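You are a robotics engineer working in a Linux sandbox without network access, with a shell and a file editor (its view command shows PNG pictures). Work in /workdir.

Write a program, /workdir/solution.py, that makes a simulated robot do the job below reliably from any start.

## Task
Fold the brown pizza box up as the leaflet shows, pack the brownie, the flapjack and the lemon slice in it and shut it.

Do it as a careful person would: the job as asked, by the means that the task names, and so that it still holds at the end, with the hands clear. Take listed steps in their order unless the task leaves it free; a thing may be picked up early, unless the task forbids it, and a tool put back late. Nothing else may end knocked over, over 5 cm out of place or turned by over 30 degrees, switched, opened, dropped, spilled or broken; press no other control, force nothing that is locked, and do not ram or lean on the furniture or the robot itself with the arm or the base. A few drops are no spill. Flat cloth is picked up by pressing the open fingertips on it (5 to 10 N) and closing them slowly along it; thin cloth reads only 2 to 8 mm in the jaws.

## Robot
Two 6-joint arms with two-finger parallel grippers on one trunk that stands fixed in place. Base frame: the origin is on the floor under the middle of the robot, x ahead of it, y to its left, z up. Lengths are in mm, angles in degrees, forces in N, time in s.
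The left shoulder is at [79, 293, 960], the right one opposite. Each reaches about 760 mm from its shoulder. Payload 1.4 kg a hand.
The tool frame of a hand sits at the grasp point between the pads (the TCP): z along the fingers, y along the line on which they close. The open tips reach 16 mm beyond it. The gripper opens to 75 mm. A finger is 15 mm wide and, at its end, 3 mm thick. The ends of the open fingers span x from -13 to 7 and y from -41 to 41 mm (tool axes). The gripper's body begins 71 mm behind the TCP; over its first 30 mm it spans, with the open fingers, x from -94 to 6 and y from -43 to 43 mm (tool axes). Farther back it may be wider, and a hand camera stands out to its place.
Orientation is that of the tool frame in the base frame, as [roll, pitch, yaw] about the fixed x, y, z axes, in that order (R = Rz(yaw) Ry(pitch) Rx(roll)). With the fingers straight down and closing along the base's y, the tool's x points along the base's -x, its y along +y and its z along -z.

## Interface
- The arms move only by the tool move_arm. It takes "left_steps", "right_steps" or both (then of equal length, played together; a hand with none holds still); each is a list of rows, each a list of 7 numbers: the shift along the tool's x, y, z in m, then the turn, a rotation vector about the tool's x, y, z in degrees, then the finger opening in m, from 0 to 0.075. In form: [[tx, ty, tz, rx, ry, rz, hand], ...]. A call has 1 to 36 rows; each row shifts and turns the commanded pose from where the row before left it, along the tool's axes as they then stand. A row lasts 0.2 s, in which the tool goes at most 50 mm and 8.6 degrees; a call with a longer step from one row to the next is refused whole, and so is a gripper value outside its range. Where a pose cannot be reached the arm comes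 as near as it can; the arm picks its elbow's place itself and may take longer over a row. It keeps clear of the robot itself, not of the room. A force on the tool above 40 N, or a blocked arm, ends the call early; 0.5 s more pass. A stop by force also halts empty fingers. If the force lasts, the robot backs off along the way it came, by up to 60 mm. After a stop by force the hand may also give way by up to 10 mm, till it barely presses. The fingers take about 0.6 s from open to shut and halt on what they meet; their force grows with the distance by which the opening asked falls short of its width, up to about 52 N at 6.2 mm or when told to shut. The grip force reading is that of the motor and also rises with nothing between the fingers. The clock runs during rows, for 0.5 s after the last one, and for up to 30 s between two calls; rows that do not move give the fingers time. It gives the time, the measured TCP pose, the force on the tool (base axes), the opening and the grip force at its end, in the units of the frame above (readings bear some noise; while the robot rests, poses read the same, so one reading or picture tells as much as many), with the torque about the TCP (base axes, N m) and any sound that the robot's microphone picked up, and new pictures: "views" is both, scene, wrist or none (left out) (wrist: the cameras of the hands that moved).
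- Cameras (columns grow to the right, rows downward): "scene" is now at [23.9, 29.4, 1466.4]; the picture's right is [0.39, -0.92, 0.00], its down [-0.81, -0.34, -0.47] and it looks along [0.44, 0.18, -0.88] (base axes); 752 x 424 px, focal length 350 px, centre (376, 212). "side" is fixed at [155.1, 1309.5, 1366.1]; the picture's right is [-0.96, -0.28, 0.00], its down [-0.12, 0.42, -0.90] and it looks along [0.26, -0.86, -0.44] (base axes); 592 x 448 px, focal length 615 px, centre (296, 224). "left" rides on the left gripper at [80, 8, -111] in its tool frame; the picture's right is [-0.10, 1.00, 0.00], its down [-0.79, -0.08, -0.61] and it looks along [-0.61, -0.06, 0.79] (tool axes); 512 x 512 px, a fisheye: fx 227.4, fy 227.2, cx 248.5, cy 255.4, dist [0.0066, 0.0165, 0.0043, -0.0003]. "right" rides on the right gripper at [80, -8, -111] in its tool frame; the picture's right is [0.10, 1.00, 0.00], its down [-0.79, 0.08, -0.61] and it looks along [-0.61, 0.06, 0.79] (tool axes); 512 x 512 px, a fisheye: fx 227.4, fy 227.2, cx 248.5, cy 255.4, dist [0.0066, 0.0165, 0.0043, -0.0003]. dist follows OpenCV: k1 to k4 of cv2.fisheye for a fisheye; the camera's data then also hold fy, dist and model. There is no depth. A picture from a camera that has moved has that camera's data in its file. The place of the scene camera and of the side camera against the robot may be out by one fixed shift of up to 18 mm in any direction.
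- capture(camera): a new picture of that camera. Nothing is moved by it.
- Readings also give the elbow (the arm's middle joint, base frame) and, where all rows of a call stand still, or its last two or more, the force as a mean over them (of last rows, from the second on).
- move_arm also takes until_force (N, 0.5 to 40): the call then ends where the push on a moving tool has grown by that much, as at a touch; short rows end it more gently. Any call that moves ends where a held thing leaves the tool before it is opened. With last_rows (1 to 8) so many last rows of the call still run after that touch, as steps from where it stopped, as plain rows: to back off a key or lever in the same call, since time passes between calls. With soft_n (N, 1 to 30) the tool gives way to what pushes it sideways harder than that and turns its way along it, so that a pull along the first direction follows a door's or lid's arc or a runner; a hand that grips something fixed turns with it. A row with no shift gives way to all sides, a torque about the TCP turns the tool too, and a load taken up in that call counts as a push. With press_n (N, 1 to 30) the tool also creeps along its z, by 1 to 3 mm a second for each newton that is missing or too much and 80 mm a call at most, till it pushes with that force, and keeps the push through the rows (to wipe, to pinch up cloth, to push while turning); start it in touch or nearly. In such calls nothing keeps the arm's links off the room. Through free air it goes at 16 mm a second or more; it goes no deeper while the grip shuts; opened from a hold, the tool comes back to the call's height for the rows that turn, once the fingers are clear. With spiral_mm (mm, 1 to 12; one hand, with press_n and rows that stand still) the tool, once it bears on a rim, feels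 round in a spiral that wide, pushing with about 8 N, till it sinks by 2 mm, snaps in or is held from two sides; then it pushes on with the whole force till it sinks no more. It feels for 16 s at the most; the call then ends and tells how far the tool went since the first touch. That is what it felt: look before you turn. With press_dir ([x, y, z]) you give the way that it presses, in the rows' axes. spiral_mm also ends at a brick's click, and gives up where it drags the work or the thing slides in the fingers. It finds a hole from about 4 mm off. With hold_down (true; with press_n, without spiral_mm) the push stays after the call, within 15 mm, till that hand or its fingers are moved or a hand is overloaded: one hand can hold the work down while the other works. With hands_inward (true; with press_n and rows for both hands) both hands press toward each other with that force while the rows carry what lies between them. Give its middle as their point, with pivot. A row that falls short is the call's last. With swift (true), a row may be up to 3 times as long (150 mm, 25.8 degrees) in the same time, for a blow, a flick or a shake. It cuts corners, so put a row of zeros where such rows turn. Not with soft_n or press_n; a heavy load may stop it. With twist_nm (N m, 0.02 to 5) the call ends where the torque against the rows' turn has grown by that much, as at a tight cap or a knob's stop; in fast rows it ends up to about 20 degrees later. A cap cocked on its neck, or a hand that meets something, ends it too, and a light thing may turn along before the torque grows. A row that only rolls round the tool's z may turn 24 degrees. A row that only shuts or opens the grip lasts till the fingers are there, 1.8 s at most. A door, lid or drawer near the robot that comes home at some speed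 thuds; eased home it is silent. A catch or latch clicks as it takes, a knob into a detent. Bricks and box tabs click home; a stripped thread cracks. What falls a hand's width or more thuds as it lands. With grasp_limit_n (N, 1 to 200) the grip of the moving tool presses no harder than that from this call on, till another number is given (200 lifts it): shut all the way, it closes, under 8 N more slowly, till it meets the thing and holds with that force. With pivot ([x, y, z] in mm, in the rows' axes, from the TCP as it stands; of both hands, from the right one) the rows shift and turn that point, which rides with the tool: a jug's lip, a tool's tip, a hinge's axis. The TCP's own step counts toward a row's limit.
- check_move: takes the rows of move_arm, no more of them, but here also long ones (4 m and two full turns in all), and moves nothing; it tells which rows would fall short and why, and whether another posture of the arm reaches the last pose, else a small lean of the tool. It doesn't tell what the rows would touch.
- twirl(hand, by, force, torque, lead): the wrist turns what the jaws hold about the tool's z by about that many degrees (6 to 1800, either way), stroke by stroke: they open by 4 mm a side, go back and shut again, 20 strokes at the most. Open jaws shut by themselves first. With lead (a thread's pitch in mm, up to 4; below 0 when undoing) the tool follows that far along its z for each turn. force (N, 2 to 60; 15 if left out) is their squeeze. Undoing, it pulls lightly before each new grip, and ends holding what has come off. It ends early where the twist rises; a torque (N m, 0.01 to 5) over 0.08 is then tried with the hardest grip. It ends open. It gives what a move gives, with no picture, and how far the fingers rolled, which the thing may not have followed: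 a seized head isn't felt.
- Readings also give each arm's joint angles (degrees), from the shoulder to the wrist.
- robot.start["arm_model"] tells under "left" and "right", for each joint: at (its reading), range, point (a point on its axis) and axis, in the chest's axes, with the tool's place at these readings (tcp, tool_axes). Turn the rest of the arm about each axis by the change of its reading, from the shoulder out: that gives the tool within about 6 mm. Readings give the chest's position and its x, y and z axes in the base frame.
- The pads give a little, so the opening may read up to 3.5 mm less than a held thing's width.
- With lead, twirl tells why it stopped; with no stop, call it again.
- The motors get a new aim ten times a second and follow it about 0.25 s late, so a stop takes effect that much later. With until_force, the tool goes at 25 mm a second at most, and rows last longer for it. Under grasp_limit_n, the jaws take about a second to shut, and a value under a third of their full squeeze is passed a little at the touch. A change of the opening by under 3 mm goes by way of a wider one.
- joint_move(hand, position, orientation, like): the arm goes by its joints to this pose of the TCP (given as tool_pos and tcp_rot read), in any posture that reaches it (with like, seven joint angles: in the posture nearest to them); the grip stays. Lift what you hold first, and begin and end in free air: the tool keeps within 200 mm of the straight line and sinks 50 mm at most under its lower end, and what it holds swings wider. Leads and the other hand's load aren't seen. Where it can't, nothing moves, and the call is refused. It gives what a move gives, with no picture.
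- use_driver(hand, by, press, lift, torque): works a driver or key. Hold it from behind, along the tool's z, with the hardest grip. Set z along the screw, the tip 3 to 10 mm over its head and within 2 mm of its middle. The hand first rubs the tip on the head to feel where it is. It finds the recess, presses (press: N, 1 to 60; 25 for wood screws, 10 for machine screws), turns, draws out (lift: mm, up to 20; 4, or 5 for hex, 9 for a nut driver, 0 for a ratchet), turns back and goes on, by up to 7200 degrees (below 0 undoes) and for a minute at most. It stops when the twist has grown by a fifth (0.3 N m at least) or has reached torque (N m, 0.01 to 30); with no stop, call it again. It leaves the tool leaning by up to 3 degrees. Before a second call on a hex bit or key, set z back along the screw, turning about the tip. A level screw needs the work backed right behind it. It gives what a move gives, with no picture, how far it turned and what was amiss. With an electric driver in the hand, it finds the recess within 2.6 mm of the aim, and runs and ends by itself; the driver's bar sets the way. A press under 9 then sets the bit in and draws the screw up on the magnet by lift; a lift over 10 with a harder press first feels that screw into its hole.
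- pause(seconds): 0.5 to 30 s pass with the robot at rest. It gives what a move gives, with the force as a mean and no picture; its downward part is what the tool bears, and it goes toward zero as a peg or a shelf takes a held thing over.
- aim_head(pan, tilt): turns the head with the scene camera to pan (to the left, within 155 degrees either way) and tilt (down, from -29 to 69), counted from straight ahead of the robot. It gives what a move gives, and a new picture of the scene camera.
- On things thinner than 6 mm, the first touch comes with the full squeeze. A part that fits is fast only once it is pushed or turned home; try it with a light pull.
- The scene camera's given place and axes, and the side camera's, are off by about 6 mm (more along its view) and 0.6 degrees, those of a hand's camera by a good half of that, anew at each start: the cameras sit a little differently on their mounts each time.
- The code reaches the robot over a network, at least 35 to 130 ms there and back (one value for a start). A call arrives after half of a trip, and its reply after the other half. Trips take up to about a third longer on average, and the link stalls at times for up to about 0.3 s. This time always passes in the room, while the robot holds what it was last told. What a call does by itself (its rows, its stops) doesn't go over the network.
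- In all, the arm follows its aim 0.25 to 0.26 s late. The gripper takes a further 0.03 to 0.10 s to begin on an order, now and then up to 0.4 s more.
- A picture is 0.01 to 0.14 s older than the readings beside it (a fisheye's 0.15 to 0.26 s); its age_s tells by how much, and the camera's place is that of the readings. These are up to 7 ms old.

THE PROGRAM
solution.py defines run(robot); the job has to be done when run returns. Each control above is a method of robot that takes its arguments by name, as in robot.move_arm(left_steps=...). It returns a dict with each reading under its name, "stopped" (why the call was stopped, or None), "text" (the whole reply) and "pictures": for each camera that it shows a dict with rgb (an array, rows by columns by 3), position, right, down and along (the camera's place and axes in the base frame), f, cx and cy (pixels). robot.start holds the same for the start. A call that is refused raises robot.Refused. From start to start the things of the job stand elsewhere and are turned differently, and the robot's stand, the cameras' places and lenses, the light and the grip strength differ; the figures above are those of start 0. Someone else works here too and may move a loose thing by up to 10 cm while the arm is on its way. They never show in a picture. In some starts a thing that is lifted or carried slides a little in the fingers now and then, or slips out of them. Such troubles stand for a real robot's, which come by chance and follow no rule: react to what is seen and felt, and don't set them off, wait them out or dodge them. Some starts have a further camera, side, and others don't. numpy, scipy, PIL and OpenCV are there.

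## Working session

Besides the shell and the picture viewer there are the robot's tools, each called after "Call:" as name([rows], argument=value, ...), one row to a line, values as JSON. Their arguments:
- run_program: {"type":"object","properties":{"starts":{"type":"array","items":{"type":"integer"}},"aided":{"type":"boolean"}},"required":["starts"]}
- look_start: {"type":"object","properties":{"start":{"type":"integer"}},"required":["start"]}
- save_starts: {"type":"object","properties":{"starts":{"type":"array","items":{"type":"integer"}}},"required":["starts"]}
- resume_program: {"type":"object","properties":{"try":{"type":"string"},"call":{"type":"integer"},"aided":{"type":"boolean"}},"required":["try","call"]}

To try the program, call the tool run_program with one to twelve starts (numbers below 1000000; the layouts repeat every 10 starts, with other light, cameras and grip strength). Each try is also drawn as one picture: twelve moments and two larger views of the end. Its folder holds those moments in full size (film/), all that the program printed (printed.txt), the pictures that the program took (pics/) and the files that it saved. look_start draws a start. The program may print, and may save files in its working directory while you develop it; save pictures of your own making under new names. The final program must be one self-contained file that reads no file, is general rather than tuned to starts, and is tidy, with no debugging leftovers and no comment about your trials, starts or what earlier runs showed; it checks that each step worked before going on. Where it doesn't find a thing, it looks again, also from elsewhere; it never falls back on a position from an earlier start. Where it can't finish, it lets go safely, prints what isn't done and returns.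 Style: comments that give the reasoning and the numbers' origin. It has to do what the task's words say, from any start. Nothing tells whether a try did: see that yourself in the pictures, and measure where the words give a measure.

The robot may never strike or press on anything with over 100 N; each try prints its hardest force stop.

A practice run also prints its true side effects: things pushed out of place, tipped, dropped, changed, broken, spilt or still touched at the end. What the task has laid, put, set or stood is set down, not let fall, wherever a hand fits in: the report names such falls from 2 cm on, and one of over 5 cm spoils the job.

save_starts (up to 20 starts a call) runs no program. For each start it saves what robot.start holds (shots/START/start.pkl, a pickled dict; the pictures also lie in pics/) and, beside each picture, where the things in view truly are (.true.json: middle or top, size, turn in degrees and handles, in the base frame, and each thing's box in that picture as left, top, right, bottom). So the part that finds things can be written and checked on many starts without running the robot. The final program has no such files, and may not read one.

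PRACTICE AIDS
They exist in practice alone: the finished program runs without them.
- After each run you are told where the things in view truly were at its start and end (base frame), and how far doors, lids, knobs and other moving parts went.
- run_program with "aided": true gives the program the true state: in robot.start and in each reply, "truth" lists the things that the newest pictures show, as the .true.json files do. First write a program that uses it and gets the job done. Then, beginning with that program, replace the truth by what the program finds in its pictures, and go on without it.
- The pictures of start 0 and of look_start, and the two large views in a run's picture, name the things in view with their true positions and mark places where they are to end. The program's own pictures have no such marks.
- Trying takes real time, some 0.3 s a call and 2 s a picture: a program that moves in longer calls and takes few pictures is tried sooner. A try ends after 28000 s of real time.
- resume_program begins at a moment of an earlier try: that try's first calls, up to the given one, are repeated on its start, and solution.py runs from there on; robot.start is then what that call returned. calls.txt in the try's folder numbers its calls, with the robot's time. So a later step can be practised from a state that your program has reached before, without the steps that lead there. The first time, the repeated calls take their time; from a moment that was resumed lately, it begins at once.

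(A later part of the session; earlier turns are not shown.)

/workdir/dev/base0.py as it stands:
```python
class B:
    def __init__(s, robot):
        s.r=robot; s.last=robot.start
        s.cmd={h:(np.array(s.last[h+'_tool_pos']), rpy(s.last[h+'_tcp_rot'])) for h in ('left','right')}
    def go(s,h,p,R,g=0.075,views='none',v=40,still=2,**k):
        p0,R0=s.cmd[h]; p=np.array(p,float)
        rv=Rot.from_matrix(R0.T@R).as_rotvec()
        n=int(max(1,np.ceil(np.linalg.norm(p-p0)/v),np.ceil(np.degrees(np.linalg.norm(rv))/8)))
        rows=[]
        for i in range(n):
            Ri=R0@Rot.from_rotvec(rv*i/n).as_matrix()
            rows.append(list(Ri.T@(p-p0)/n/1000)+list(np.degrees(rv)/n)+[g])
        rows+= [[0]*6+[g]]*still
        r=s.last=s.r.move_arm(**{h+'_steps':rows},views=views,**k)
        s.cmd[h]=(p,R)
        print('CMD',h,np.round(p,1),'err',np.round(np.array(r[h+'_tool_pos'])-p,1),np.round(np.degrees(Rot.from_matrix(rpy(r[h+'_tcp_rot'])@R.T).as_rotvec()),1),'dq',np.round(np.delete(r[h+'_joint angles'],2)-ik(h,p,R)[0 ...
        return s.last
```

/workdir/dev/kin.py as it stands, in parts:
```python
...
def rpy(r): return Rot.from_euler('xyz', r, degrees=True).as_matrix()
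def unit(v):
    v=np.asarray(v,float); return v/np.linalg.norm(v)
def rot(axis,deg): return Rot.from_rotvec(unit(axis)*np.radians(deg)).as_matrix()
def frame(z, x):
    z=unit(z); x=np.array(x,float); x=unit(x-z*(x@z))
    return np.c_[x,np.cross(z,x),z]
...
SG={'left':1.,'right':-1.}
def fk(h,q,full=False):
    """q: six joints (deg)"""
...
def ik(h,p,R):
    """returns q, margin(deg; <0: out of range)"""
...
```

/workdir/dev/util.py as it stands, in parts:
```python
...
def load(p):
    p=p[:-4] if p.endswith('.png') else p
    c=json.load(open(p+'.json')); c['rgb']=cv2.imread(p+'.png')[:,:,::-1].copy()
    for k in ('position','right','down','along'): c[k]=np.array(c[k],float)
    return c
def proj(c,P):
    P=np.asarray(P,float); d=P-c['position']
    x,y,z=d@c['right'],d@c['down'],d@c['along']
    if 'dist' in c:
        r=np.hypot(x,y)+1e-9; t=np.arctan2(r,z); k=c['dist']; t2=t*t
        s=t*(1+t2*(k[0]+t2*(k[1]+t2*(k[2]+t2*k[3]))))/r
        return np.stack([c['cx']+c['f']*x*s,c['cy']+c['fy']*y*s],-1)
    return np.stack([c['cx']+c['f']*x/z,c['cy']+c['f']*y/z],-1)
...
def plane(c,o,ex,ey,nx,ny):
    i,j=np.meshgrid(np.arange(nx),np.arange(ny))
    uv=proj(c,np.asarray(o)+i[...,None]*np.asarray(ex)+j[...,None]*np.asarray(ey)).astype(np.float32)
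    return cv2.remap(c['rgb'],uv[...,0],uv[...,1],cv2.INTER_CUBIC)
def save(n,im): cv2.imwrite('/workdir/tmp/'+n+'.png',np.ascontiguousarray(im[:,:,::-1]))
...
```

```bash
cd /workdir/dev; cat > o1.py <<'EOF'
from util import *
from kin import *
from scipy.optimize import least_squares
from scipy.ndimage import map_coordinates, gaussian_filter
Rb=rot([0,0,1],-3.8); pb=np.array([457.93,228.15,743])
def tobox(c):
    c=dict(c); c['position']=Rb.T@(c['position']-pb)
    for k in ('right','down','along'): c[k]=Rb.T@c[k]
    return c
def moved(c,x):
    c=dict(c); Q=Rot.from_rotvec(np.radians(x[3:])).as_matrix(); c['position']=c['position']+x[:3]
    for k in ('right','down','along'): c[k]=Q@c[k]
    return c
def top(c,k=2.5): return plane(c,[165,400,0],[0,-1/k,0],[-1/k,0,0],int(630*k),int(330*k))
if __name__=='__main__':
    c=tobox(load('../runs/002_start0/pics/012_left'))
    s=tobox(load('../runs/002_start0/pics/003_scene'))
    a,b=top(c),top(s)
    for im in (a,b):
        for X in (-91.6,91.6):
            for Y in (-149.6,-96.6,96.6,149.5,333): cv2.circle(im,(int((400-Y)*2.5),int((165-X)*2.5)),3,(255,0,0),-1)
    save('a',(np.vstack([a,b])*1.5).clip(0,255).astype(np.uint8))
EOF
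python3 o1.py
```

```text
(no output)
```

View /workdir/tmp/a.png

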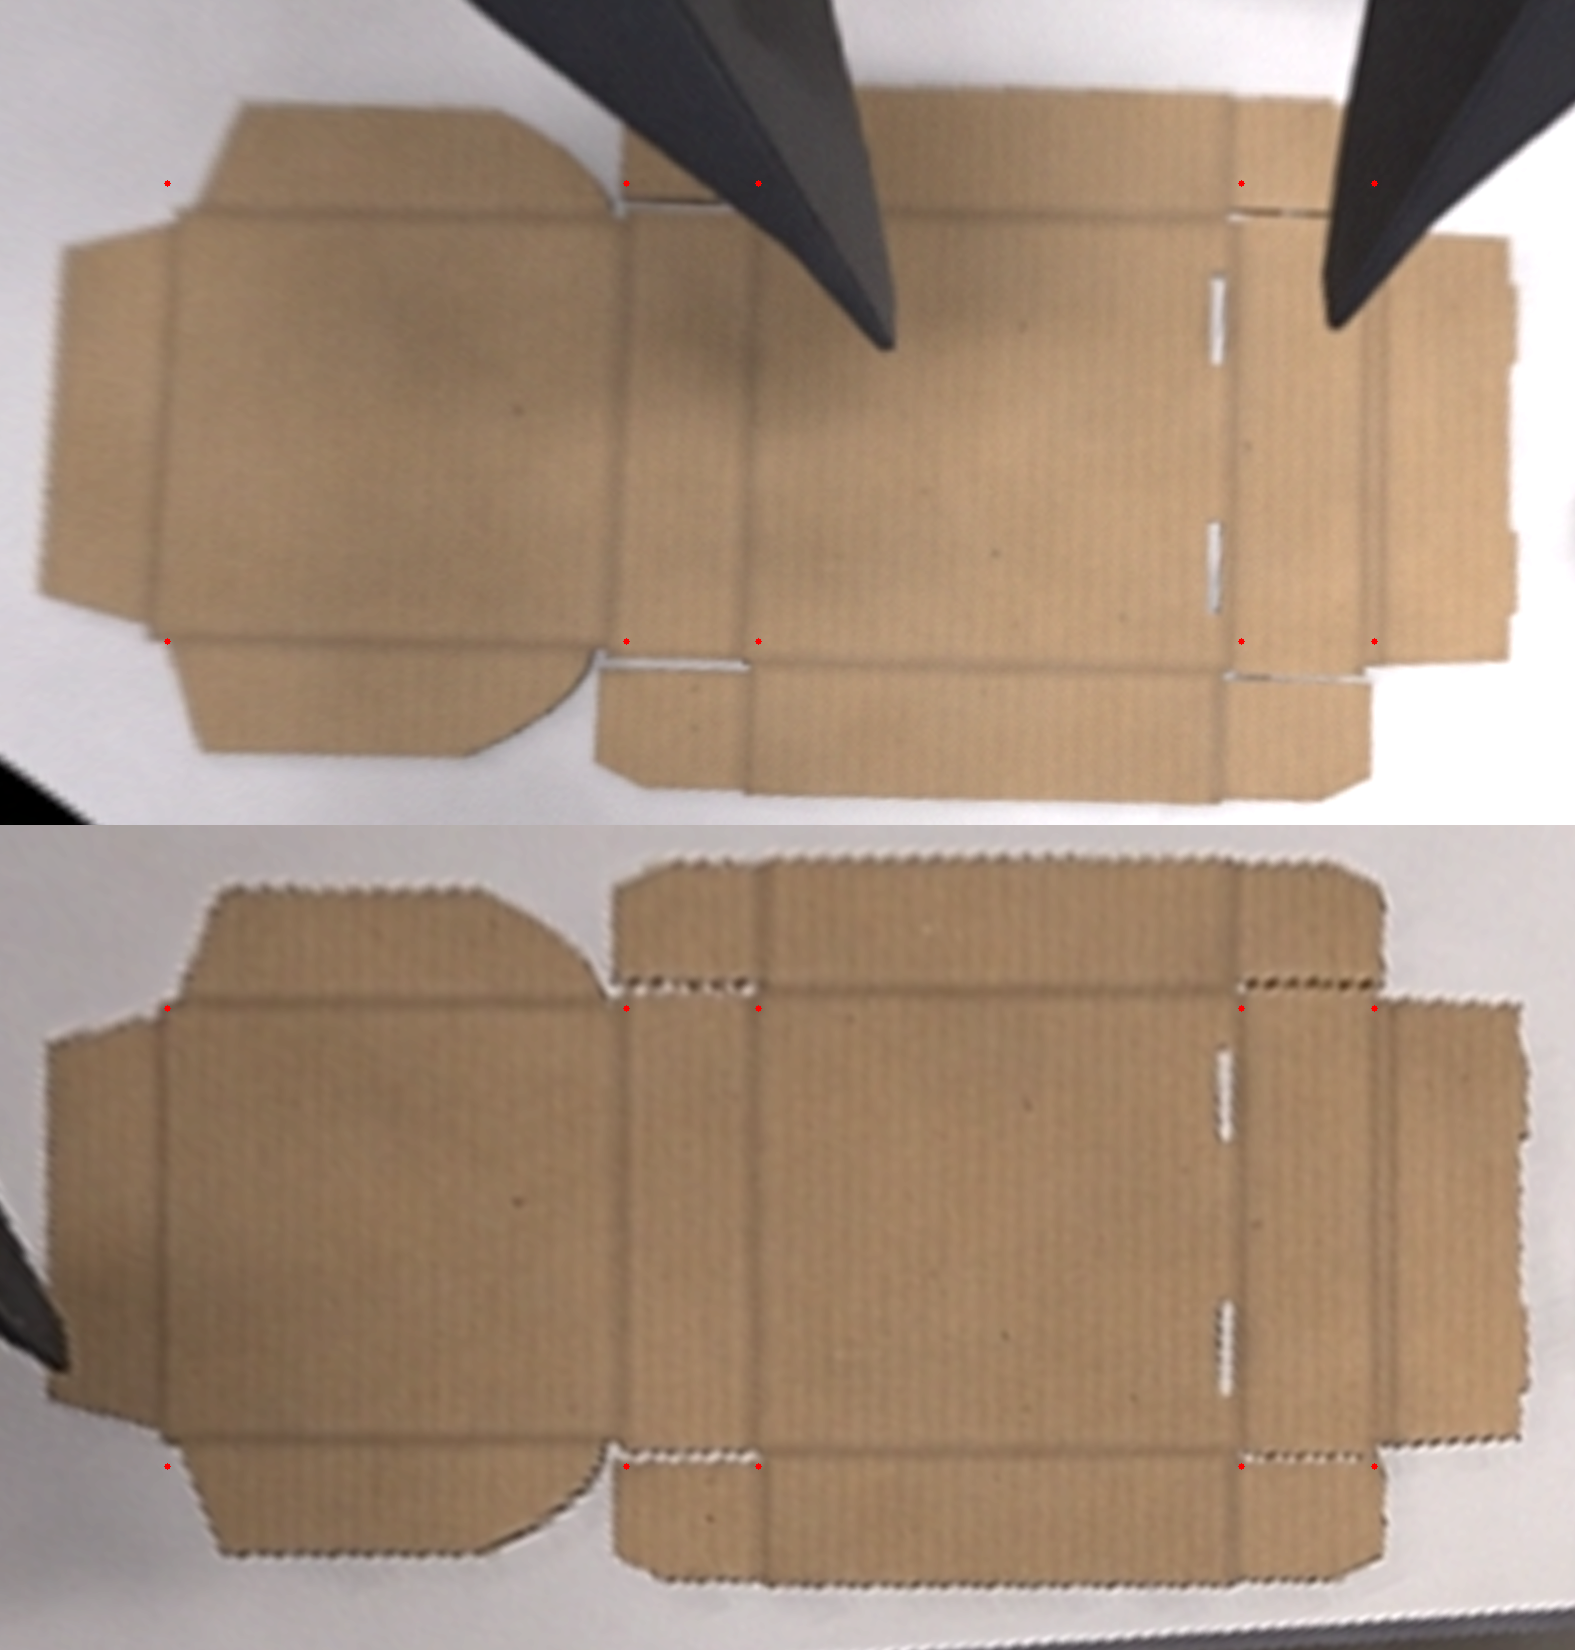

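```bash
cd /workdir; cat > dev/e.py <<'EOF'
def run(robot):
    import pickle
    log=[]
    b=B(robot)
    rng=np.random.default_rng(1)
    box=[t for t in robot.start['truth'] if t['name']=='brown pizza box'][0]
    c=np.array(box['centre'])
    park={'left':[250,480,980],'right':[250,-480,980]}
    D=frame([0,0,-1],[-1,0,0])
    for h in ('left','right'): b.go(h,park[h],D)
    for h in ('left','right'):
        n=0
        while n<20:
            p=c+[rng.uniform(-140,60),rng.uniform(-150,150)+(60 if h=='left' else -60),rng.uniform(70,180)]
            e=unit((p-[60,300*SG[h],0])*[1,1,0]); l=np.cross([0,0,1],e)
            z=unit(np.tan(np.radians(rng.uniform(-15,45)))*e+np.tan(np.radians(rng.uniform(-30,30)))*l-[0,0,1])
            R=frame(z,-e)@rot([0,0,1],rng.uniform(-80,80))
            q,m=ik(h,p,R)
            if m<10: continue
            p0,R0=b.cmd[h]; rv=Rot.from_matrix(R0.T@R).as_rotvec()
            if min(ik(h,p0+(p-p0)*t,R0@Rot.from_rotvec(rv*t).as_matrix())[1] for t in np.linspace(0,1,10))<5: continue
            qp=ik(h,p0+(p-p0)*.85,R0@Rot.from_rotvec(rv*.85).as_matrix())[0]
            r=b.go(h,p,R,views='wrist',still=2)
            r=dict(r); r.update(h=h,qc=q,qp=qp); log.append(r); n+=1
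        b.go(h,b.cmd[h][0]+[-30,0,40],b.cmd[h][1])
        b.go(h,park[h],D)
    pickle.dump(log,open('cal.pkl','wb'))
EOF
sed -i "s/^        print('CMD'/        LOG('CMD'/; 1i _log=open('log.txt','w')\ndef LOG(*a): print(*a,file=_log,flush=True)" dev/base0.py; ./mk kin.py base0.py e.py
```

```text
(no output)
```

Call:
run_program(starts=[3,4], aided=true)

```text
start 3: the program ran to its end; ended at 124 s after 46 calls; force stops 0; side effects: none; picture: runs/004_start3/film.png
truly, at the start (base frame, mm): brown pizza box middle [457.0, 71.0, 741.0], turned 22.0 degrees; brownie middle [300.0, -272.0, 750.0], turned 165.0 degrees; brown pizza box inside top [456.0, 73.0, 743.0], turned 22.0 degrees; flapjack middle [467.0, -188.0, 750.0], turned -166.0 degrees; lemon slice middle [460.0, -303.0, 750.0], turned -168.0 degrees; brown pizza box left back ear middle [301.0, 140.0, 741.0], turned to 0.0 degrees (shut 90.0, open 0.0); brown pizza box left side middle [348.0, 26.0, 741.0], turned to 0.0 degrees (shut 90.0, open 0.0); brown pizza box left front ear middle [394.0, -87.0, 741.0], turned to -0.0 degrees (shut 90.0, open 0.0); brown pizza box back wall middle [410.0, 185.0, 741.0], turned to -0.0 degrees (shut 90.0, open 0.0); brown pizza box left lid wing middle [264.0, 257.0, 741.0], turned to 0.0 degrees (shut 90.0, open 0.0); brown pizza box inner wall middle [526.0, -98.0, 741.0], turned to -0.0 degrees (shut 90.0, open 0.0); brown pizza box wall top middle [515.0, -70.0, 741.0], turned to -0.0 degrees (shut 90.0, open 0.0); brown pizza box lid middle [365.0, 294.0, 741.0], turned to 0.0 degrees (shut 90.0, open 0.0); brown pizza box front wall middle [504.0, -43.0, 741.0], turned to -0.0 degrees (shut 90.0, open 0.0); brown pizza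 box right back ear middle [520.0, 230.0, 741.0], turned to 0.0 degrees (shut 90.0, open 0.0); brown pizza box right side middle [566.0, 116.0, 741.0], turned to 0.0 degrees (shut 90.0, open 0.0)
truly, at the end (base frame, mm): brown pizza box middle [457.0, 71.0, 741.0], turned 22.0 degrees; brownie middle [300.0, -272.0, 750.0], turned 165.0 degrees; brown pizza box inside top [456.0, 73.0, 743.0], turned 22.0 degrees; flapjack middle [467.0, -188.0, 750.0], turned -166.0 degrees; lemon slice middle [460.0, -303.0, 750.0], turned -168.0 degrees; brown pizza box lid flap middle [322.0, 399.0, 741.0], turned to 0.0 degrees (shut 90.0, open 0.0); brown pizza box lid middle [365.0, 294.0, 741.0], turned to 0.0 degrees (shut 90.0, open 0.0); brown pizza box left lid wing middle [264.0, 257.0, 741.0], turned to 0.0 degrees (shut 90.0, open 0.0); brown pizza box right lid wing middle [464.0, 339.0, 741.0], turned to 0.0 degrees (shut 90.0, open 0.0); brown pizza box back wall middle [410.0, 185.0, 741.0], turned to -0.0 degrees (shut 90.0, open 0.0); brown pizza box left back ear middle [301.0, 140.0, 741.0], turned to 0.0 degrees (shut 90.0, open 0.0); brown pizza box right back ear middle [520.0, 230.0, 741.0], turned to 0.0 degrees (shut 90.0, open 0.0)
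truly, parts that move: brown pizza box left back ear turns from 90 (shut) to 0 (open) degrees: 0 at the start, 0 to 0 on the way, 0 at the end; brown pizza box left side turns from 90 (shut) to 0 (open) degrees: 0 at the start, 0 to 0 on the way, 0 at the end; brown pizza box left front ear turns from 90 (shut) to 0 (open) degrees: -0 at the start, -0 to -0 on the way, -0 at the end; brown pizza box back wall turns from 90 (shut) to 0 (open) degrees: -0 at the start, -0 to -0 on the way, -0 at the end; brown pizza box left lid wing turns from 90 (shut) to 0 (open) degrees: 0 at the start, 0 to 0 on the way, 0 at the end; brown pizza box inner wall turns from 90 (shut) to 0 (open) degrees: -0 at the start, -0 to -0 on the way, -0 at the end; brown pizza box wall top turns from 90 (shut) to 0 (open) degrees: -0 at the start, -0 to -0 on the way, -0 at the end; brown pizza box lid turns from 90 (shut) to 0 (open) degrees: 0 at the start, 0 to 0 on the way, 0 at the end

start 4: the program ran to its end; ended at 124 s after 46 calls; force stops 0; side effects: none; picture: runs/004_start4/film.png
truly, at the start (base frame, mm): brown pizza box middle [389.0, 133.0, 741.0], turned -11.0 degrees; brownie middle [327.0, -165.0, 750.0], turned 137.0 degrees; brown pizza box inside top [389.0, 135.0, 743.0], turned -11.0 degrees; flapjack middle [475.0, -177.0, 750.0], turned 128.0 degrees; lemon slice middle [594.0, -144.0, 750.0], turned 126.0 degrees; brown pizza box left side middle [273.0, 156.0, 741.0], turned to 0.0 degrees (shut 90.0, open 0.0); brown pizza box back wall middle [412.0, 254.0, 741.0], turned to -0.0 degrees (shut 90.0, open 0.0); brown pizza box left back ear middle [296.0, 276.0, 741.0], turned to 0.0 degrees (shut 90.0, open 0.0); brown pizza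 box right side middle [505.0, 110.0, 741.0], turned to 0.0 degrees (shut 90.0, open 0.0); brown pizza box front wall middle [365.0, 12.0, 741.0], turned to -0.0 degrees (shut 90.0, open 0.0); brown pizza box left front ear middle [249.0, 35.0, 741.0], turned to -0.0 degrees (shut 90.0, open 0.0); brown pizza box right back ear middle [528.0, 230.0, 741.0], turned to 0.0 degrees (shut 90.0, open 0.0); brown pizza box wall top middle [359.0, -17.0, 741.0], turned to -0.0 degrees (shut 90.0, open 0.0); brown pizza box lid middle [435.0, 370.0, 741.0], turned to 0.0 degrees (shut 90.0, open 0.0); brown pizza box left lid wing middle [330.0, 394.0, 741.0], turned to 0.0 degrees (shut 90.0, open 0.0); brown pizza box inner wall middle [353.0, -46.0, 741.0], turned to -0.0 degrees (shut 90.0, open 0.0)
truly, at the end (base frame, mm): brown pizza box middle [389.0, 133.0, 741.0], turned -11.0 degrees; brownie middle [327.0, -165.0, 750.0], turned 137.0 degrees; brown pizza box inside top [389.0, 135.0, 743.0], turned -11.0 degrees; flapjack middle [475.0, -177.0, 750.0], turned 128.0 degrees; lemon slice middle [594.0, -144.0, 750.0], turned 126.0 degrees; brown pizza box left lid wing middle [330.0, 394.0, 741.0], turned to 0.0 degrees (shut 90.0, open 0.0); brown pizza box left back ear middle [296.0, 276.0, 741.0], turned to 0.0 degrees (shut 90.0, open 0.0); brown pizza box lid flap middle [457.0, 481.0, 741.0], turned to 0.0 degrees (shut 90.0, open 0.0); brown pizza box lid middle [435.0, 370.0, 741.0], turned to 0.0 degrees (shut 90.0, open 0.0); brown pizza box back wall middle [412.0, 254.0, 741.0], turned to -0.0 degrees (shut 90.0, open 0.0); brown pizza box right lid wing middle [542.0, 352.0, 741.0], turned to 0.0 degrees (shut 90.0, open 0.0); brown pizza box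 left side middle [273.0, 156.0, 741.0], turned to 0.0 degrees (shut 90.0, open 0.0); brown pizza box right back ear middle [528.0, 230.0, 741.0], turned to 0.0 degrees (shut 90.0, open 0.0)
truly, parts that move: brown pizza box left side turns from 90 (shut) to 0 (open) degrees: 0 at the start, 0 to 0 on the way, 0 at the end; brown pizza box back wall turns from 90 (shut) to 0 (open) degrees: -0 at the start, -0 to -0 on the way, -0 at the end; brown pizza box left back ear turns from 90 (shut) to 0 (open) degrees: 0 at the start, 0 to 0 on the way, 0 at the end; brown pizza box right side turns from 90 (shut) to 0 (open) degrees: 0 at the start, 0 to 0 on the way, 0 at the end; brown pizza box front wall turns from 90 (shut) to 0 (open) degrees: -0 at the start, -0 to -0 on the way, -0 at the end; brown pizza box left front ear turns from 90 (shut) to 0 (open) degrees: -0 at the start, -0 to -0 on the way, -0 at the end; brown pizza box right back ear turns from 90 (shut) to 0 (open) degrees: 0 at the start, 0 to 0 on the way, 0 at the end; brown pizza box wall top turns from 90 (shut) to 0 (open) degrees: -0 at the start, -0 to -0 on the way, -0 at the end
```

```bash
cd /workdir/dev; cat > o2.py <<'EOF'
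from util import *
from kin import *
from scipy.optimize import least_squares
from scipy.ndimage import map_coordinates, gaussian_filter
POSES=[[457.93, 228.15, -3.8], [495.75, 135.73, 1.74], [497.36, 45.98, 16.73], [456.94, 71.37, 22.41], [388.55, 132.87, -11.05], [479.3, 291.97, 20.97], [492.32, 43.94, 18.14], [444.41, 280.25, 12.15], [457.02, 251.35, -16.41], [521.79, 114.83, 9.3]]
HALF=[(0,-207.5),(34,-207.5),(34,-211),(68,-211),(68,-207.5),(87.5,-207.5),(87.5,-153),(134,-153),(143.5,-134),(143.5,-93),(144.7,-93),(144.7,93),(143.5,93),(143.5,134),(134,153),(92,153),(88,157),(111,171),(132.5,206),(132.5,310),(88,326),(88,333),(82,333),(70.8,379),(0,379)]
def samples(half,step=6):
    P=[];N=[];I=[]
    for i,(a,b) in enumerate(zip(half[:-1],half[1:])):
        a=np.array(a,float);b=np.array(b,float);L=np.linalg.norm(b-a)
        if L<12: continue
        n=np.array([(b-a)[1],-(b-a)[0]])/L
        for t in np.linspace(4,L-4,max(2,int(L/step))):
            for s in (1,-1):
                P.append([*((a+(b-a)*t/L)*[s,1]),0]);N.append([*(n*[s,1]),0]);I.append((i,t/L))
    return np.array(P),np.array(N),np.array(I)
def tobox(c,s):
    x,y,a=POSES[s%10]; Rb=rot([0,0,1],a); pb=np.array([x,y,742.9])
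    c=dict(c); c['position']=Rb.T@(c['position']-pb)
    for k in ('right','down','along'): c[k]=Rb.T@c[k]
    return c,Rb,pb
def moved(c,x):
    c=dict(c); Q=Rot.from_rotvec(np.radians(x[3:])).as_matrix(); c['position']=c['position']+x[:3]
    for k in ('right','down','along'): c[k]=Q@c[k]
    return c
def fit(c,half=HALF):
    P,N,I=samples(half)
    P=P.copy(); P[np.sum((c['position']-P)*N,1)>0,2]=-2.9
    im=gaussian_filter(c['rgb'].astype(np.float32),(.6,.6,0))
    br=(im[...,0]-im[...,2])/(im.sum(2)+10); B=im[...,2]
    x=np.zeros(6)
    for w in (22,14,8,5,4,3):
        cc=moved(c,x); uv=proj(cc,P); n=proj(cc,P+N)-uv; t=proj(cc,P+np.cross([0,0,1],N))-uv
        m=np.c_[t[:,1],-t[:,0]]; m/=np.linalg.norm(m,axis=1)[:,None]; m*=np.sign(np.sum(m*n,1))[:,None]
        s=np.arange(-w-3,w+3.01,.5); X=uv[:,None]+s[None,:,None]*m[:,None]
        f=lambda A: map_coordinates(A,[X[...,1],X[...,0]],order=1)
        b,bl=f(br),f(B)
        g=(bl[:,7:-5]-bl[:,5:-7])*(b[:,:-12]>.09)*(b[:,12:]<.05)*(bl[:,12:]>1.25*bl[:,:-12])
        k=g.argmax(1); r=np.arange(len(k)); ok=(g[r,k]>2)&(k>0)&(k<g.shape[1]-1)&(np.hypot(uv[:,0]-c['cx'],uv[:,1]-c['cy'])<250)
        k=k.clip(1,g.shape[1]-2); a0,a1,a2=g[r,k-1],g[r,k],g[r,k+1]
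        d=s[k+6]+.25*(a0-a2)/np.minimum(a0-2*a1+a2,-1e-6)
        T=uv+d[:,None]*m
        res=lambda x: np.r_[np.sum((proj(moved(c,x),P[ok])-T[ok])*m[ok],1),x/[20,20,20,6,6,6]*.3]
        sol=least_squares(res,x,loss='cauchy',f_scale=max(.5,w/6)); x=sol.x
    e=res(x)[:-6]; J=sol.jac
    return x,ok,-e/np.sum(n*m,1)[ok],I[ok],np.median(abs(e)),np.sqrt(np.diag(np.linalg.inv(J.T@J)))*.5,T
if __name__=='__main__':
    import collections
    E=collections.defaultdict(list); out=[]; tops=[]
    for s in (3,4):
        for r in pickle.load(open(f'../runs/004_start{s}/cal.pkl','rb')):
            h=r['h']; c,Rb,pb=tobox(r['pictures'][h],s)
            x,ok,e,I,med,sd,T=fit(c)
            for (i,t),v in zip(I,e):
                if abs(v)<4: E[int(i)].append((t,v))
            Q=Rb@Rot.from_rotvec(np.radians(x[3:])).as_matrix()@Rb.T; c0=r['pictures'][h]['position']
            p=Q@(np.array(r[h+'_tool_pos'])-c0)+c0+Rb@x[:3]; R=Q@rpy(r[h+'_tcp_rot'])
            q=np.delete(r[h+'_joint angles'],2)
            out.append(dict(s=s,h=h,q=q,qc=r['qc'],qp=r['qp'],p=p,R=R,n=ok.sum(),sd=sd,med=med,pr=np.array(r[h+'_tool_pos']),Rr=rpy(r[h+'_tcp_rot']),F=r[h+'_mean force'],T=r[h+'_torque']))
            if s==3: print(s,h[0],ok.sum(),round(med,2),(p-r[h+'_tool_pos']).round(1),(Rb@x[3:]).round(1),(ik(h,p,R)[0]-q).round(1),np.sign(r['qc']-r['qp']).astype(int))
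            tops.append(plane(moved(c,x),[165,400,0],[0,-1/2.5,0],[-1/2.5,0,0],int(630*2.5),int(330*2.5)))
    for i in sorted(E):
        t,v=np.array(E[i]).T; print(HALF[i],HALF[i+1],len(t),np.round([np.median(v[t<.4]),np.median(v[t>.6])],1))
    pickle.dump(out,open('../tmp/cal.pkl','wb'))
    A=np.array(tops[::2]); good=(A[...,0]>45)
    save('a',(np.percentile(A,70,axis=0)*1.3).clip(0,255).astype(np.uint8))
EOF
python3 o2.py
```

```text
3 l 137 0.15 [-5.5 -0.1 -9.8] [ 1.8  3.2 -2.7] [ 0.3  1.9 -2.1  4.2  0.  -3.2] [ 1  1  1 -1  1  1]
3 l 182 0.17 [-1.5  2.5  1.1] [ 0.5  1.9 -2.7] [ 0.1  1.9 -3.3  4.4  0.2 -3. ] [ 1  1 -1  1 -1 -1]
3 l 150 0.16 [ 7.5 12.   1.2] [ 2.9  2.5 -2.9] [-1.8  2.5 -3.8  5.2  0.2 -4.7] [ 1  1 -1  1  1 -1]
3 l 168 0.21 [1.6 6.3 0.5] [ 1.   2.2 -2.9] [-0.5  3.8 -6.8  6.5  0.6 -3.6] [-1  1 -1  1 -1 -1]
3 l 128 0.18 [ 3.7 11.3 -7. ] [ 4.4  2.1 -3.4] [-1.4  1.6 -2.   4.3 -0.9 -5. ] [ 1  1  1 -1  1  1]
3 l 186 0.19 [8.7 8.5 6.2] [ 2.2  3.2 -3.5] [-1.3  2.3 -3.9  4.8  0.8 -4.9] [-1  1 -1  1 -1  1]
3 l 142 0.15 [ 1.1 10.8 -0.8] [ 3.7  2.4 -3.4] [-0.7  2.3 -3.7  5.3  0.6 -4.3] [-1  1 -1 -1 -1  1]
3 l 180 0.23 [-2.4  7.3 -7.4] [ 2.2  2.6 -2.6] [-0.9  2.6 -1.8  3.3 -0.1 -4.1] [-1 -1  1 -1 -1 -1]
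3 l 138 0.12 [ 4.9 15.4 -5.4] [ 5.   1.3 -3.2] [-1.7  0.6 -0.3  2.4 -1.1 -5.5] [ 1  1 -1  1  1  1]
3 l 158 0.13 [ 1.  14.1 -6.4] [ 5.1  1.3 -3.5] [-0.8  1.1 -0.8  2.6  0.2 -5.2] [-1  1 -1  1 -1  1]
3 l 202 0.14 [-2.2  7.1 -9.5] [ 2.5  2.  -1.9] [-0.7  2.4 -1.6  3.1  0.2 -3.5] [-1 -1  1  1 -1 -1]
3 l 128 0.19 [-4.3 -1.4  1.9] [ 0.4  3.9 -3.7] [ 0.4  3.  -5.2  5.2 -0.2 -3.3] [-1  1 -1  1  1  1]
3 l 191 0.22 [-1.9 10.3 -4.8] [ 3.3  3.  -2.7] [-1.   2.1 -1.7  3.1 -0.2 -4.2] [ 1 -1  1 -1 -1 -1]
3 l 149 0.17 [-2.3  2.   1.1] [ 1.4  2.7 -3.8] [ 0.2  3.3 -5.9  5.3  0.4 -3.6] [-1  1 -1  1 -1  1]
3 l 143 0.17 [-1.2 12.9  0.7] [ 2.9  2.8 -3.1] [-0.7  2.1 -3.9  5.1 -0.  -4. ] [ 1  1 -1 -1  1 -1]
3 l 221 0.24 [-3.7  3.5  1.5] [ 0.9  3.2 -3.2] [ 0.   2.5 -4.   4.9  0.4 -3.3] [-1 -1  1  1 -1  1]
3 l 127 0.14 [ 3.5 16.3  2.6] [ 2.1  2.1 -3. ] [-1.7  1.5 -2.7  5.   0.2 -4.9] [ 1  1 -1  1 -1 -1]
3 l 161 0.16 [-0.9  5.4 -5.2] [ 2.7  3.7 -2.6] [-0.5  2.2 -3.2  4.8 -0.  -3.4] [-1 -1  1 -1  1 -1]
3 l 161 0.18 [-4.8  1.6 -0.8] [ 1.5  2.2 -3.5] [ 0.3  2.1 -3.8  5.3  0.6 -3.5] [-1 -1  1 -1 -1  1]
3 l 128 0.15 [-5.9  0.8 -7.2] [ 1.8  3.2 -3.3] [ 0.1  2.1 -2.4  3.9 -0.2 -3.5] [-1 -1  1 -1  1 -1]
3 r 115 0.17 [-8.6 -1.2 -1. ] [ 2.7 -0.1 -2.7] [ 0.1 -2.1  4.1 -2.4 -0.1  3.7] [ 1  1 -1 -1  1  1]
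3 r 161 0.12 [-6.8 -2.   1.6] [ 1.7  0.7 -3.3] [ 0.5 -1.7  2.5 -1.   0.7  4.1] [ 1 -1  1 -1 -1  1]
3 r 183 0.16 [-2.3 -8.6 -0.5] [-0.9  1.2 -4. ] [-0.7 -1.5  2.7 -1.5  0.8  3.7] [ 1  1 -1  1 -1 -1]
3 r 211 0.19 [-4.7 -7.5 -1.1] [ 2.7 -0.  -3. ] [-0.4 -1.5  2.6 -1.4  0.1  3.6] [ 1  1  1 -1  1 -1]
3 r 153 0.16 [-5.9 -2.4  2.6] [ 0.4  1.  -3.5] [-0.1 -2.8  4.6 -2.2  0.5  3.5] [-1  1 -1  1 -1  1]
3 r 190 0.16 [-7.2 -3.9 -2.7] [ 0.8  0.1 -3.9] [ 0.2 -2.8  6.1 -3.4  0.3  4.2] [ 1  1 -1  1  1 -1]
3 r 199 0.12 [-4.8 -4.6  1.9] [-0.8  0.5 -4. ] [-0.4 -1.9  2.4 -0.9  0.7  3.7] [-1 -1  1  1 -1  1]
3 r 197 0.18 [-8.4 -4.7 -3.3] [ 0.6  1.6 -3.1] [ 0.3 -1.8  3.8 -1.9  0.4  3.8] [ 1  1 -1 -1  1 -1]
3 r 159 0.13 [-7.8  3.2  0.7] [ 2.  -0.6 -3.2] [ 1.3 -1.6  1.9 -0.4  0.5  4.8] [-1 -1  1  1  1  1]
3 r 160 0.23 [-2.3 -9.1  0.9] [ 1.6  0.  -4. ] [-0.3 -1.3  1.8 -0.6  0.8  3.8] [ 1  1 -1 -1 -1 -1]
3 r 141 0.14 [-7.   1.1  2.7] [ 0.9 -0.1 -3.6] [ 0.9 -2.1  2.2 -0.6  0.7  4.5] [-1 -1  1 -1 -1  1]
3 r 139 0.2 [ 0.9 -8.  -3. ] [ 0.5  2.2 -3.4] [-0.7 -0.6  1.6 -0.9  0.1  3.6] [-1  1 -1  1 -1 -1]
3 r 128 0.82 [-10.4 -13.2  26.1] [ 3.4  4.4 -3. ] [-2.3 -6.4  1.   5.9 -5.   2.3] [ 1 -1  1  1  1  1]
3 r 224 0.12 [-2.  -7.6  3.6] [ 1.   0.2 -4.5] [-0.5 -1.5  0.9  0.1  0.9  3.9] [-1 -1 -1  1 -1 -1]
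3 r 151 0.19 [-2.7 -2.6 -1.9] [ 1.6 -1.6 -3.7] [ 0.1 -0.3  1.2 -1.   0.7  4.3] [ 1  1 -1  1  1  1]
3 r 195 0.26 [-4.  -8.1  1.7] [ 1.4  0.5 -3.4] [ 0.  -1.4  1.1  0.5  0.9  3.6] [-1 -1  1 -1 -1 -1]
3 r 231 0.15 [-7.2 -6.4  1. ] [ 1.7  1.1 -2.7] [-0.8 -1.6  2.4 -0.9 -0.2  2.8] [-1  1 -1 -1 -1  1]
3 r 207 0.17 [-3.  -7.8  1.4] [ 1.8  1.  -3.4] [-0.3 -1.5  1.3 -0.   0.3  3.5] [ 1 -1  1  1  1 -1]
3 r 159 0.15 [-7.9 -1.1  2.7] [ 0.7  1.5 -2.8] [ 0.4 -2.1  3.4 -1.7  0.5  3.7] [-1  1  1 -1 -1  1]
3 r 226 0.16 [-6.1 -1.8 -1.2] [ 1.   0.1 -4.5] [ 0.1 -1.8  3.3 -1.9  0.2  4.6] [ 1 -1 -1  1  1 -1]Traceback (most recent call last):
  File "/workdir/dev/o2.py", line 59, in <module>
    out.append(dict(s=s,h=h,q=q,qc=r['qc'],qp=r['qp'],p=p,R=R,n=ok.sum(),sd=sd,med=med,pr=np.array(r[h+'_tool_pos']),Rr=rpy(r[h+'_tcp_rot']),F=r[h+'_mean force'],T=r[h+'_torque']))
                                                                                                                                               ~^^^^^^^^^^^^^^^^^
KeyError: 'right_mean force'
```

View /workdir/tmp/a.png

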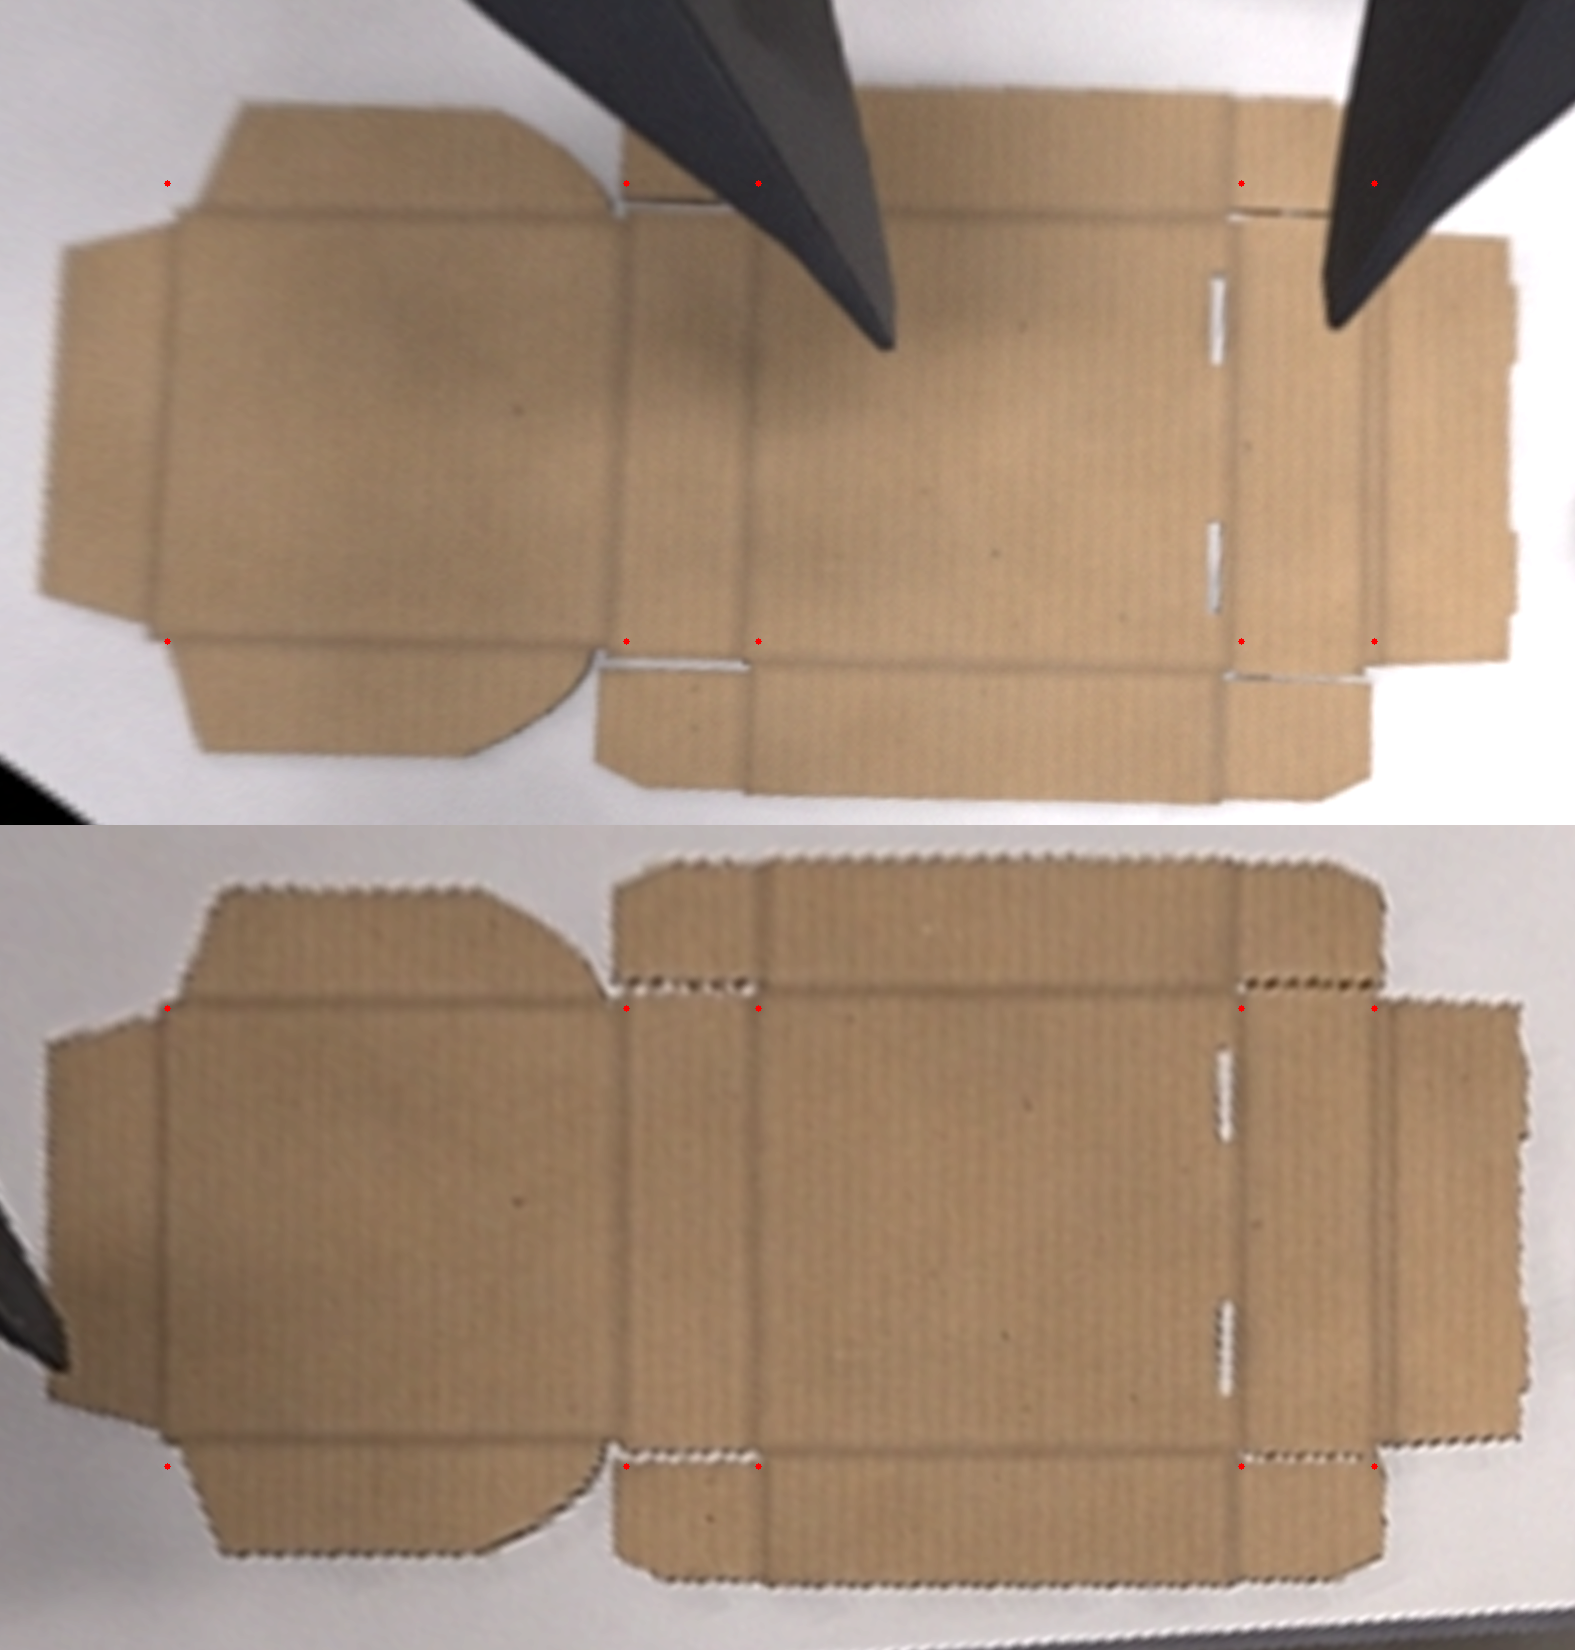

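```bash
cd /workdir/dev; sed -i "s/F=r\[h+'_mean force'\]/F=r[h+'_contact_force']/; s/if s==3: print(s,h\[0\]/if 0: print(s,h[0]/" o2.py; python3 o2.py; cat > o3.py <<'EOF'
from util import *
from kin import *
from scipy.optimize import least_squares
D=pickle.load(open('../tmp/cal.pkl','rb'))
def grav(h,q):
    p,R,P,A=fk(h,q,True)
    M=[(1,1.47,(P[1]+P[2])/2),(2,.98,(P[2]+P[3])/2),(3,.47,(P[3]+P[4])/2),(4,.4,P[4]),(5,.7,P[5]+R[:,2]*70+R[:,0]*5)]
    return np.array([sum(m*A[i]@np.cross((c-P[i])/1000,[0,0,-9.81]) for k,m,c in M if k>=i) for i in range(6)])
for s in (3,4):
  for h in ('left','right'):
    d=[r for r in D if r['s']==s and r['h']==h and r['med']<.3 and r['n']>80]
    G=np.array([grav(h,r['q']) for r in d]); S=np.array([np.sign(r['qc']-r['qp']) for r in d]); E=np.array([r['qc']-r['q'] for r in d])
    print(s,h,len(d),'fric',np.array([np.linalg.lstsq(np.c_[S[:,i],np.ones(len(d))],E[:,i],rcond=None)[0] for i in range(6)]).T.round(2).tolist())
    for use in ('o','ot','otg','otgb','otgs','otgbs','otgbe','otgbse','otgbB'):
        def res(x,raw=False):
            o=[]
            for r,g,sg,e in zip(d,G,S,E):
                q=r['q']+x[:6]
                if 'g' in use: q=q+x[12:18]*g
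                if 'b' in use: q=q+x[18:24]*np.tanh(g/.05)
                if 's' in use: q=q+x[24:30]*np.tanh(e/.2)
                if 'e' in use: q=q+x[30:36]*(r['q']-[0,50,70,40,90,0])/100
                p,R=fk(h,q)
                p0,R0=fk(h,r['q']); p=p+r['pr']-p0
                if 't' in use: p=p+R@x[6:9]; R=R@Rot.from_rotvec(np.radians(x[9:12])).as_matrix()
                if 'B' in use:
                    Q=Rot.from_rotvec(np.radians(x[39:42])).as_matrix(); p=Q@(p-[400,0,800])+[400,0,800]+x[36:39]; R=Q@R
                o.append(np.r_[p-r['p'],np.degrees(Rot.from_matrix(R@r['R'].T).as_rotvec())*3])
            return np.array(o) if raw else np.r_[np.ravel(o),x*.05]
        x=least_squares(res,np.zeros(42),loss='soft_l1').x
        print('  ',use,(res(x,True).std(0)/[1,1,1,3,3,3]).round(2))
        if use in('otgbs',): print(x[:30].reshape(-1,6))
EOF
python3 o3.py
```

```text
(0, -207.5) (34, -207.5) 468 [0.1 0.2]
(34, -211) (68, -211) 436 [-0.3 -0.3]
(68, -207.5) (87.5, -207.5) 225 [0.2 0. ]
(87.5, -207.5) (87.5, -153) 762 [-0.6  0.8]
(87.5, -153) (134, -153) 558 [-0.   0.2]
(134, -153) (143.5, -134) 230 [-0.7 -0.7]
(143.5, -134) (143.5, -93) 477 [-0.6 -0.6]
(144.7, -93) (144.7, 93) 2929 [0.2 0.1]
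(143.5, 93) (143.5, 134) 567 [-0.6 -0.5]
(143.5, 134) (134, 153) 298 [-0.6 -0.5]
(134, 153) (92, 153) 564 [0.8 0.4]
(88, 157) (111, 171) 238 [1.9 1.6]
(111, 171) (132.5, 206) 532 [1.  0.4]
(132.5, 206) (132.5, 310) 1201 [-0.1 -0. ]
(132.5, 310) (88, 326) 401 [-0.1  0.5]
(82, 333) (70.8, 379) 411 [0.4 0. ]
(70.8, 379) (0, 379) 605 [-0.2 -0.3]
3 left 20 fric [[0.2, 0.9, 0.84, 0.66, 0.71, 0.64], [-0.03, -0.07, 0.26, -0.6, -0.01, -0.02]]
   o [3.09 4.79 2.72 0.35 0.42 0.4 ]
   ot [3.09 3.63 2.81 0.3  0.36 0.41]
   otg [2.   3.82 1.23 0.51 0.4  0.46]
   otgb [2.01 3.9  1.24 0.5  0.42 0.43]
   otgs [1.7  4.04 1.07 0.41 0.35 0.28]
   otgbs [1.69 4.09 1.08 0.4  0.34 0.28]
[[-0.65  2.18 -2.18  4.22  0.26 -2.  ]
 [ 4.55 -0.   -2.09  0.34  0.01  2.02]
 [-0.   -0.17  0.1   0.25 -2.65  0.47]
 [-0.    2.16 -2.18  0.1  -0.1   0.14]
 [-0.17 -0.    0.14 -0.11 -0.42 -0.19]]
   otgbe [1.84 1.78 1.02 0.4  0.37 0.63]
   otgbse [1.74 1.74 0.89 0.34 0.3  0.57]
   otgbB [1.07 1.01 0.71 0.25 0.24 0.37]
3 right 19 fric [[0.04, 1.12, 0.6, 0.75, 0.7, 0.75], [-0.03, 0.06, -0.24, -0.07, 0.11, -0.07]]
   o [3.57 2.85 2.95 0.26 0.21 0.39]
   ot [1.36 0.9  1.95 0.23 0.2  0.36]
   otg [1.33 0.88 1.64 0.29 0.14 0.34]
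   otgb [1.31 0.82 1.64 0.29 0.14 0.35]
   otgs [0.89 0.68 1.54 0.27 0.15 0.27]
   otgbs [0.87 0.68 1.51 0.26 0.16 0.27]
[[ 0.09 -0.78  0.77 -1.22  0.36  1.87]
 [ 4.68 -0.3  -4.39  0.01  0.09  2.1 ]
 [-0.    0.12 -0.06  0.07  0.9  -0.75]
 [-0.   -0.78  0.77  0.07 -0.19 -0.45]
 [-0.18 -0.11  0.03 -0.15 -0.26 -0.32]]
   otgbe [1.06 0.81 1.48 0.29 0.15 0.32]
   otgbse [0.82 0.61 1.4  0.26 0.15 0.28]
   otgbB [0.94 0.89 0.51 0.23 0.12 0.27]
4 left 20 fric [[0.19, 0.46, 0.68, 0.76, 0.77, 0.69], [-0.14, 0.16, -0.06, -0.2, -0.16, -0.24]]
   o [1.7  2.4  1.87 0.41 0.34 0.36]
   ot [1.98 2.12 1.35 0.35 0.28 0.36]
   otg [1.28 2.14 1.04 0.37 0.28 0.38]
   otgb [1.28 2.16 1.04 0.38 0.29 0.37]
   otgs [1.08 2.   0.99 0.31 0.28 0.22]
   otgbs [1.08 1.99 1.   0.31 0.28 0.22]
[[ 0.19  0.41 -0.36  1.05  1.87  1.06]
 [-0.96 -1.33  3.63 -0.38  0.07 -0.05]
 [-0.   -0.07 -0.    0.59 -1.35  0.43]
 [ 0.    0.41 -0.36  0.07 -0.15 -0.12]
 [-0.14  0.06  0.05 -0.11 -0.29 -0.29]]
   otgbe [1.27 1.45 0.91 0.33 0.26 0.38]
   otgbse [1.12 0.98 0.86 0.29 0.25 0.31]
   otgbB [0.88 1.07 0.67 0.11 0.16 0.33]
4 right 3 fric [[1.2, 1.28, 0.12, -0.44, 1.83, -2.02], [-0.2, 1.67, -1.83, -0.2, 1.37, -2.02]]
   o [2.73 1.28 3.63 0.27 0.86 0.16]
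   ot [0.44 0.4  0.14 0.28 0.1  0.22]
   otg [0.57 0.31 0.02 0.07 0.05 0.14]
   otgb [0.12 0.16 0.09 0.03 0.04 0.07]
   otgs [0.02 0.01 0.   0.01 0.01 0.01]
   otgbs [0. 0. 0. 0. 0. 0.]
[[ 0.33 -1.13 -0.17  0.15 -0.39  1.74]
 [-0.    0.72 -0.49  0.32  0.12  1.18]
 [ 0.    0.13  0.16 -0.2   0.11  0.07]
 [-0.   -1.13 -0.17 -0.18 -0.28  1.34]
 [-0.07  0.06  0.13 -0.18 -1.27  0.05]]
   otgbe [0.08 0.1  0.05 0.01 0.02 0.01]
   otgbse [0. 0. 0. 0. 0. 0.]
   otgbB [0.08 0.09 0.01 0.03 0.03 0.02]
```

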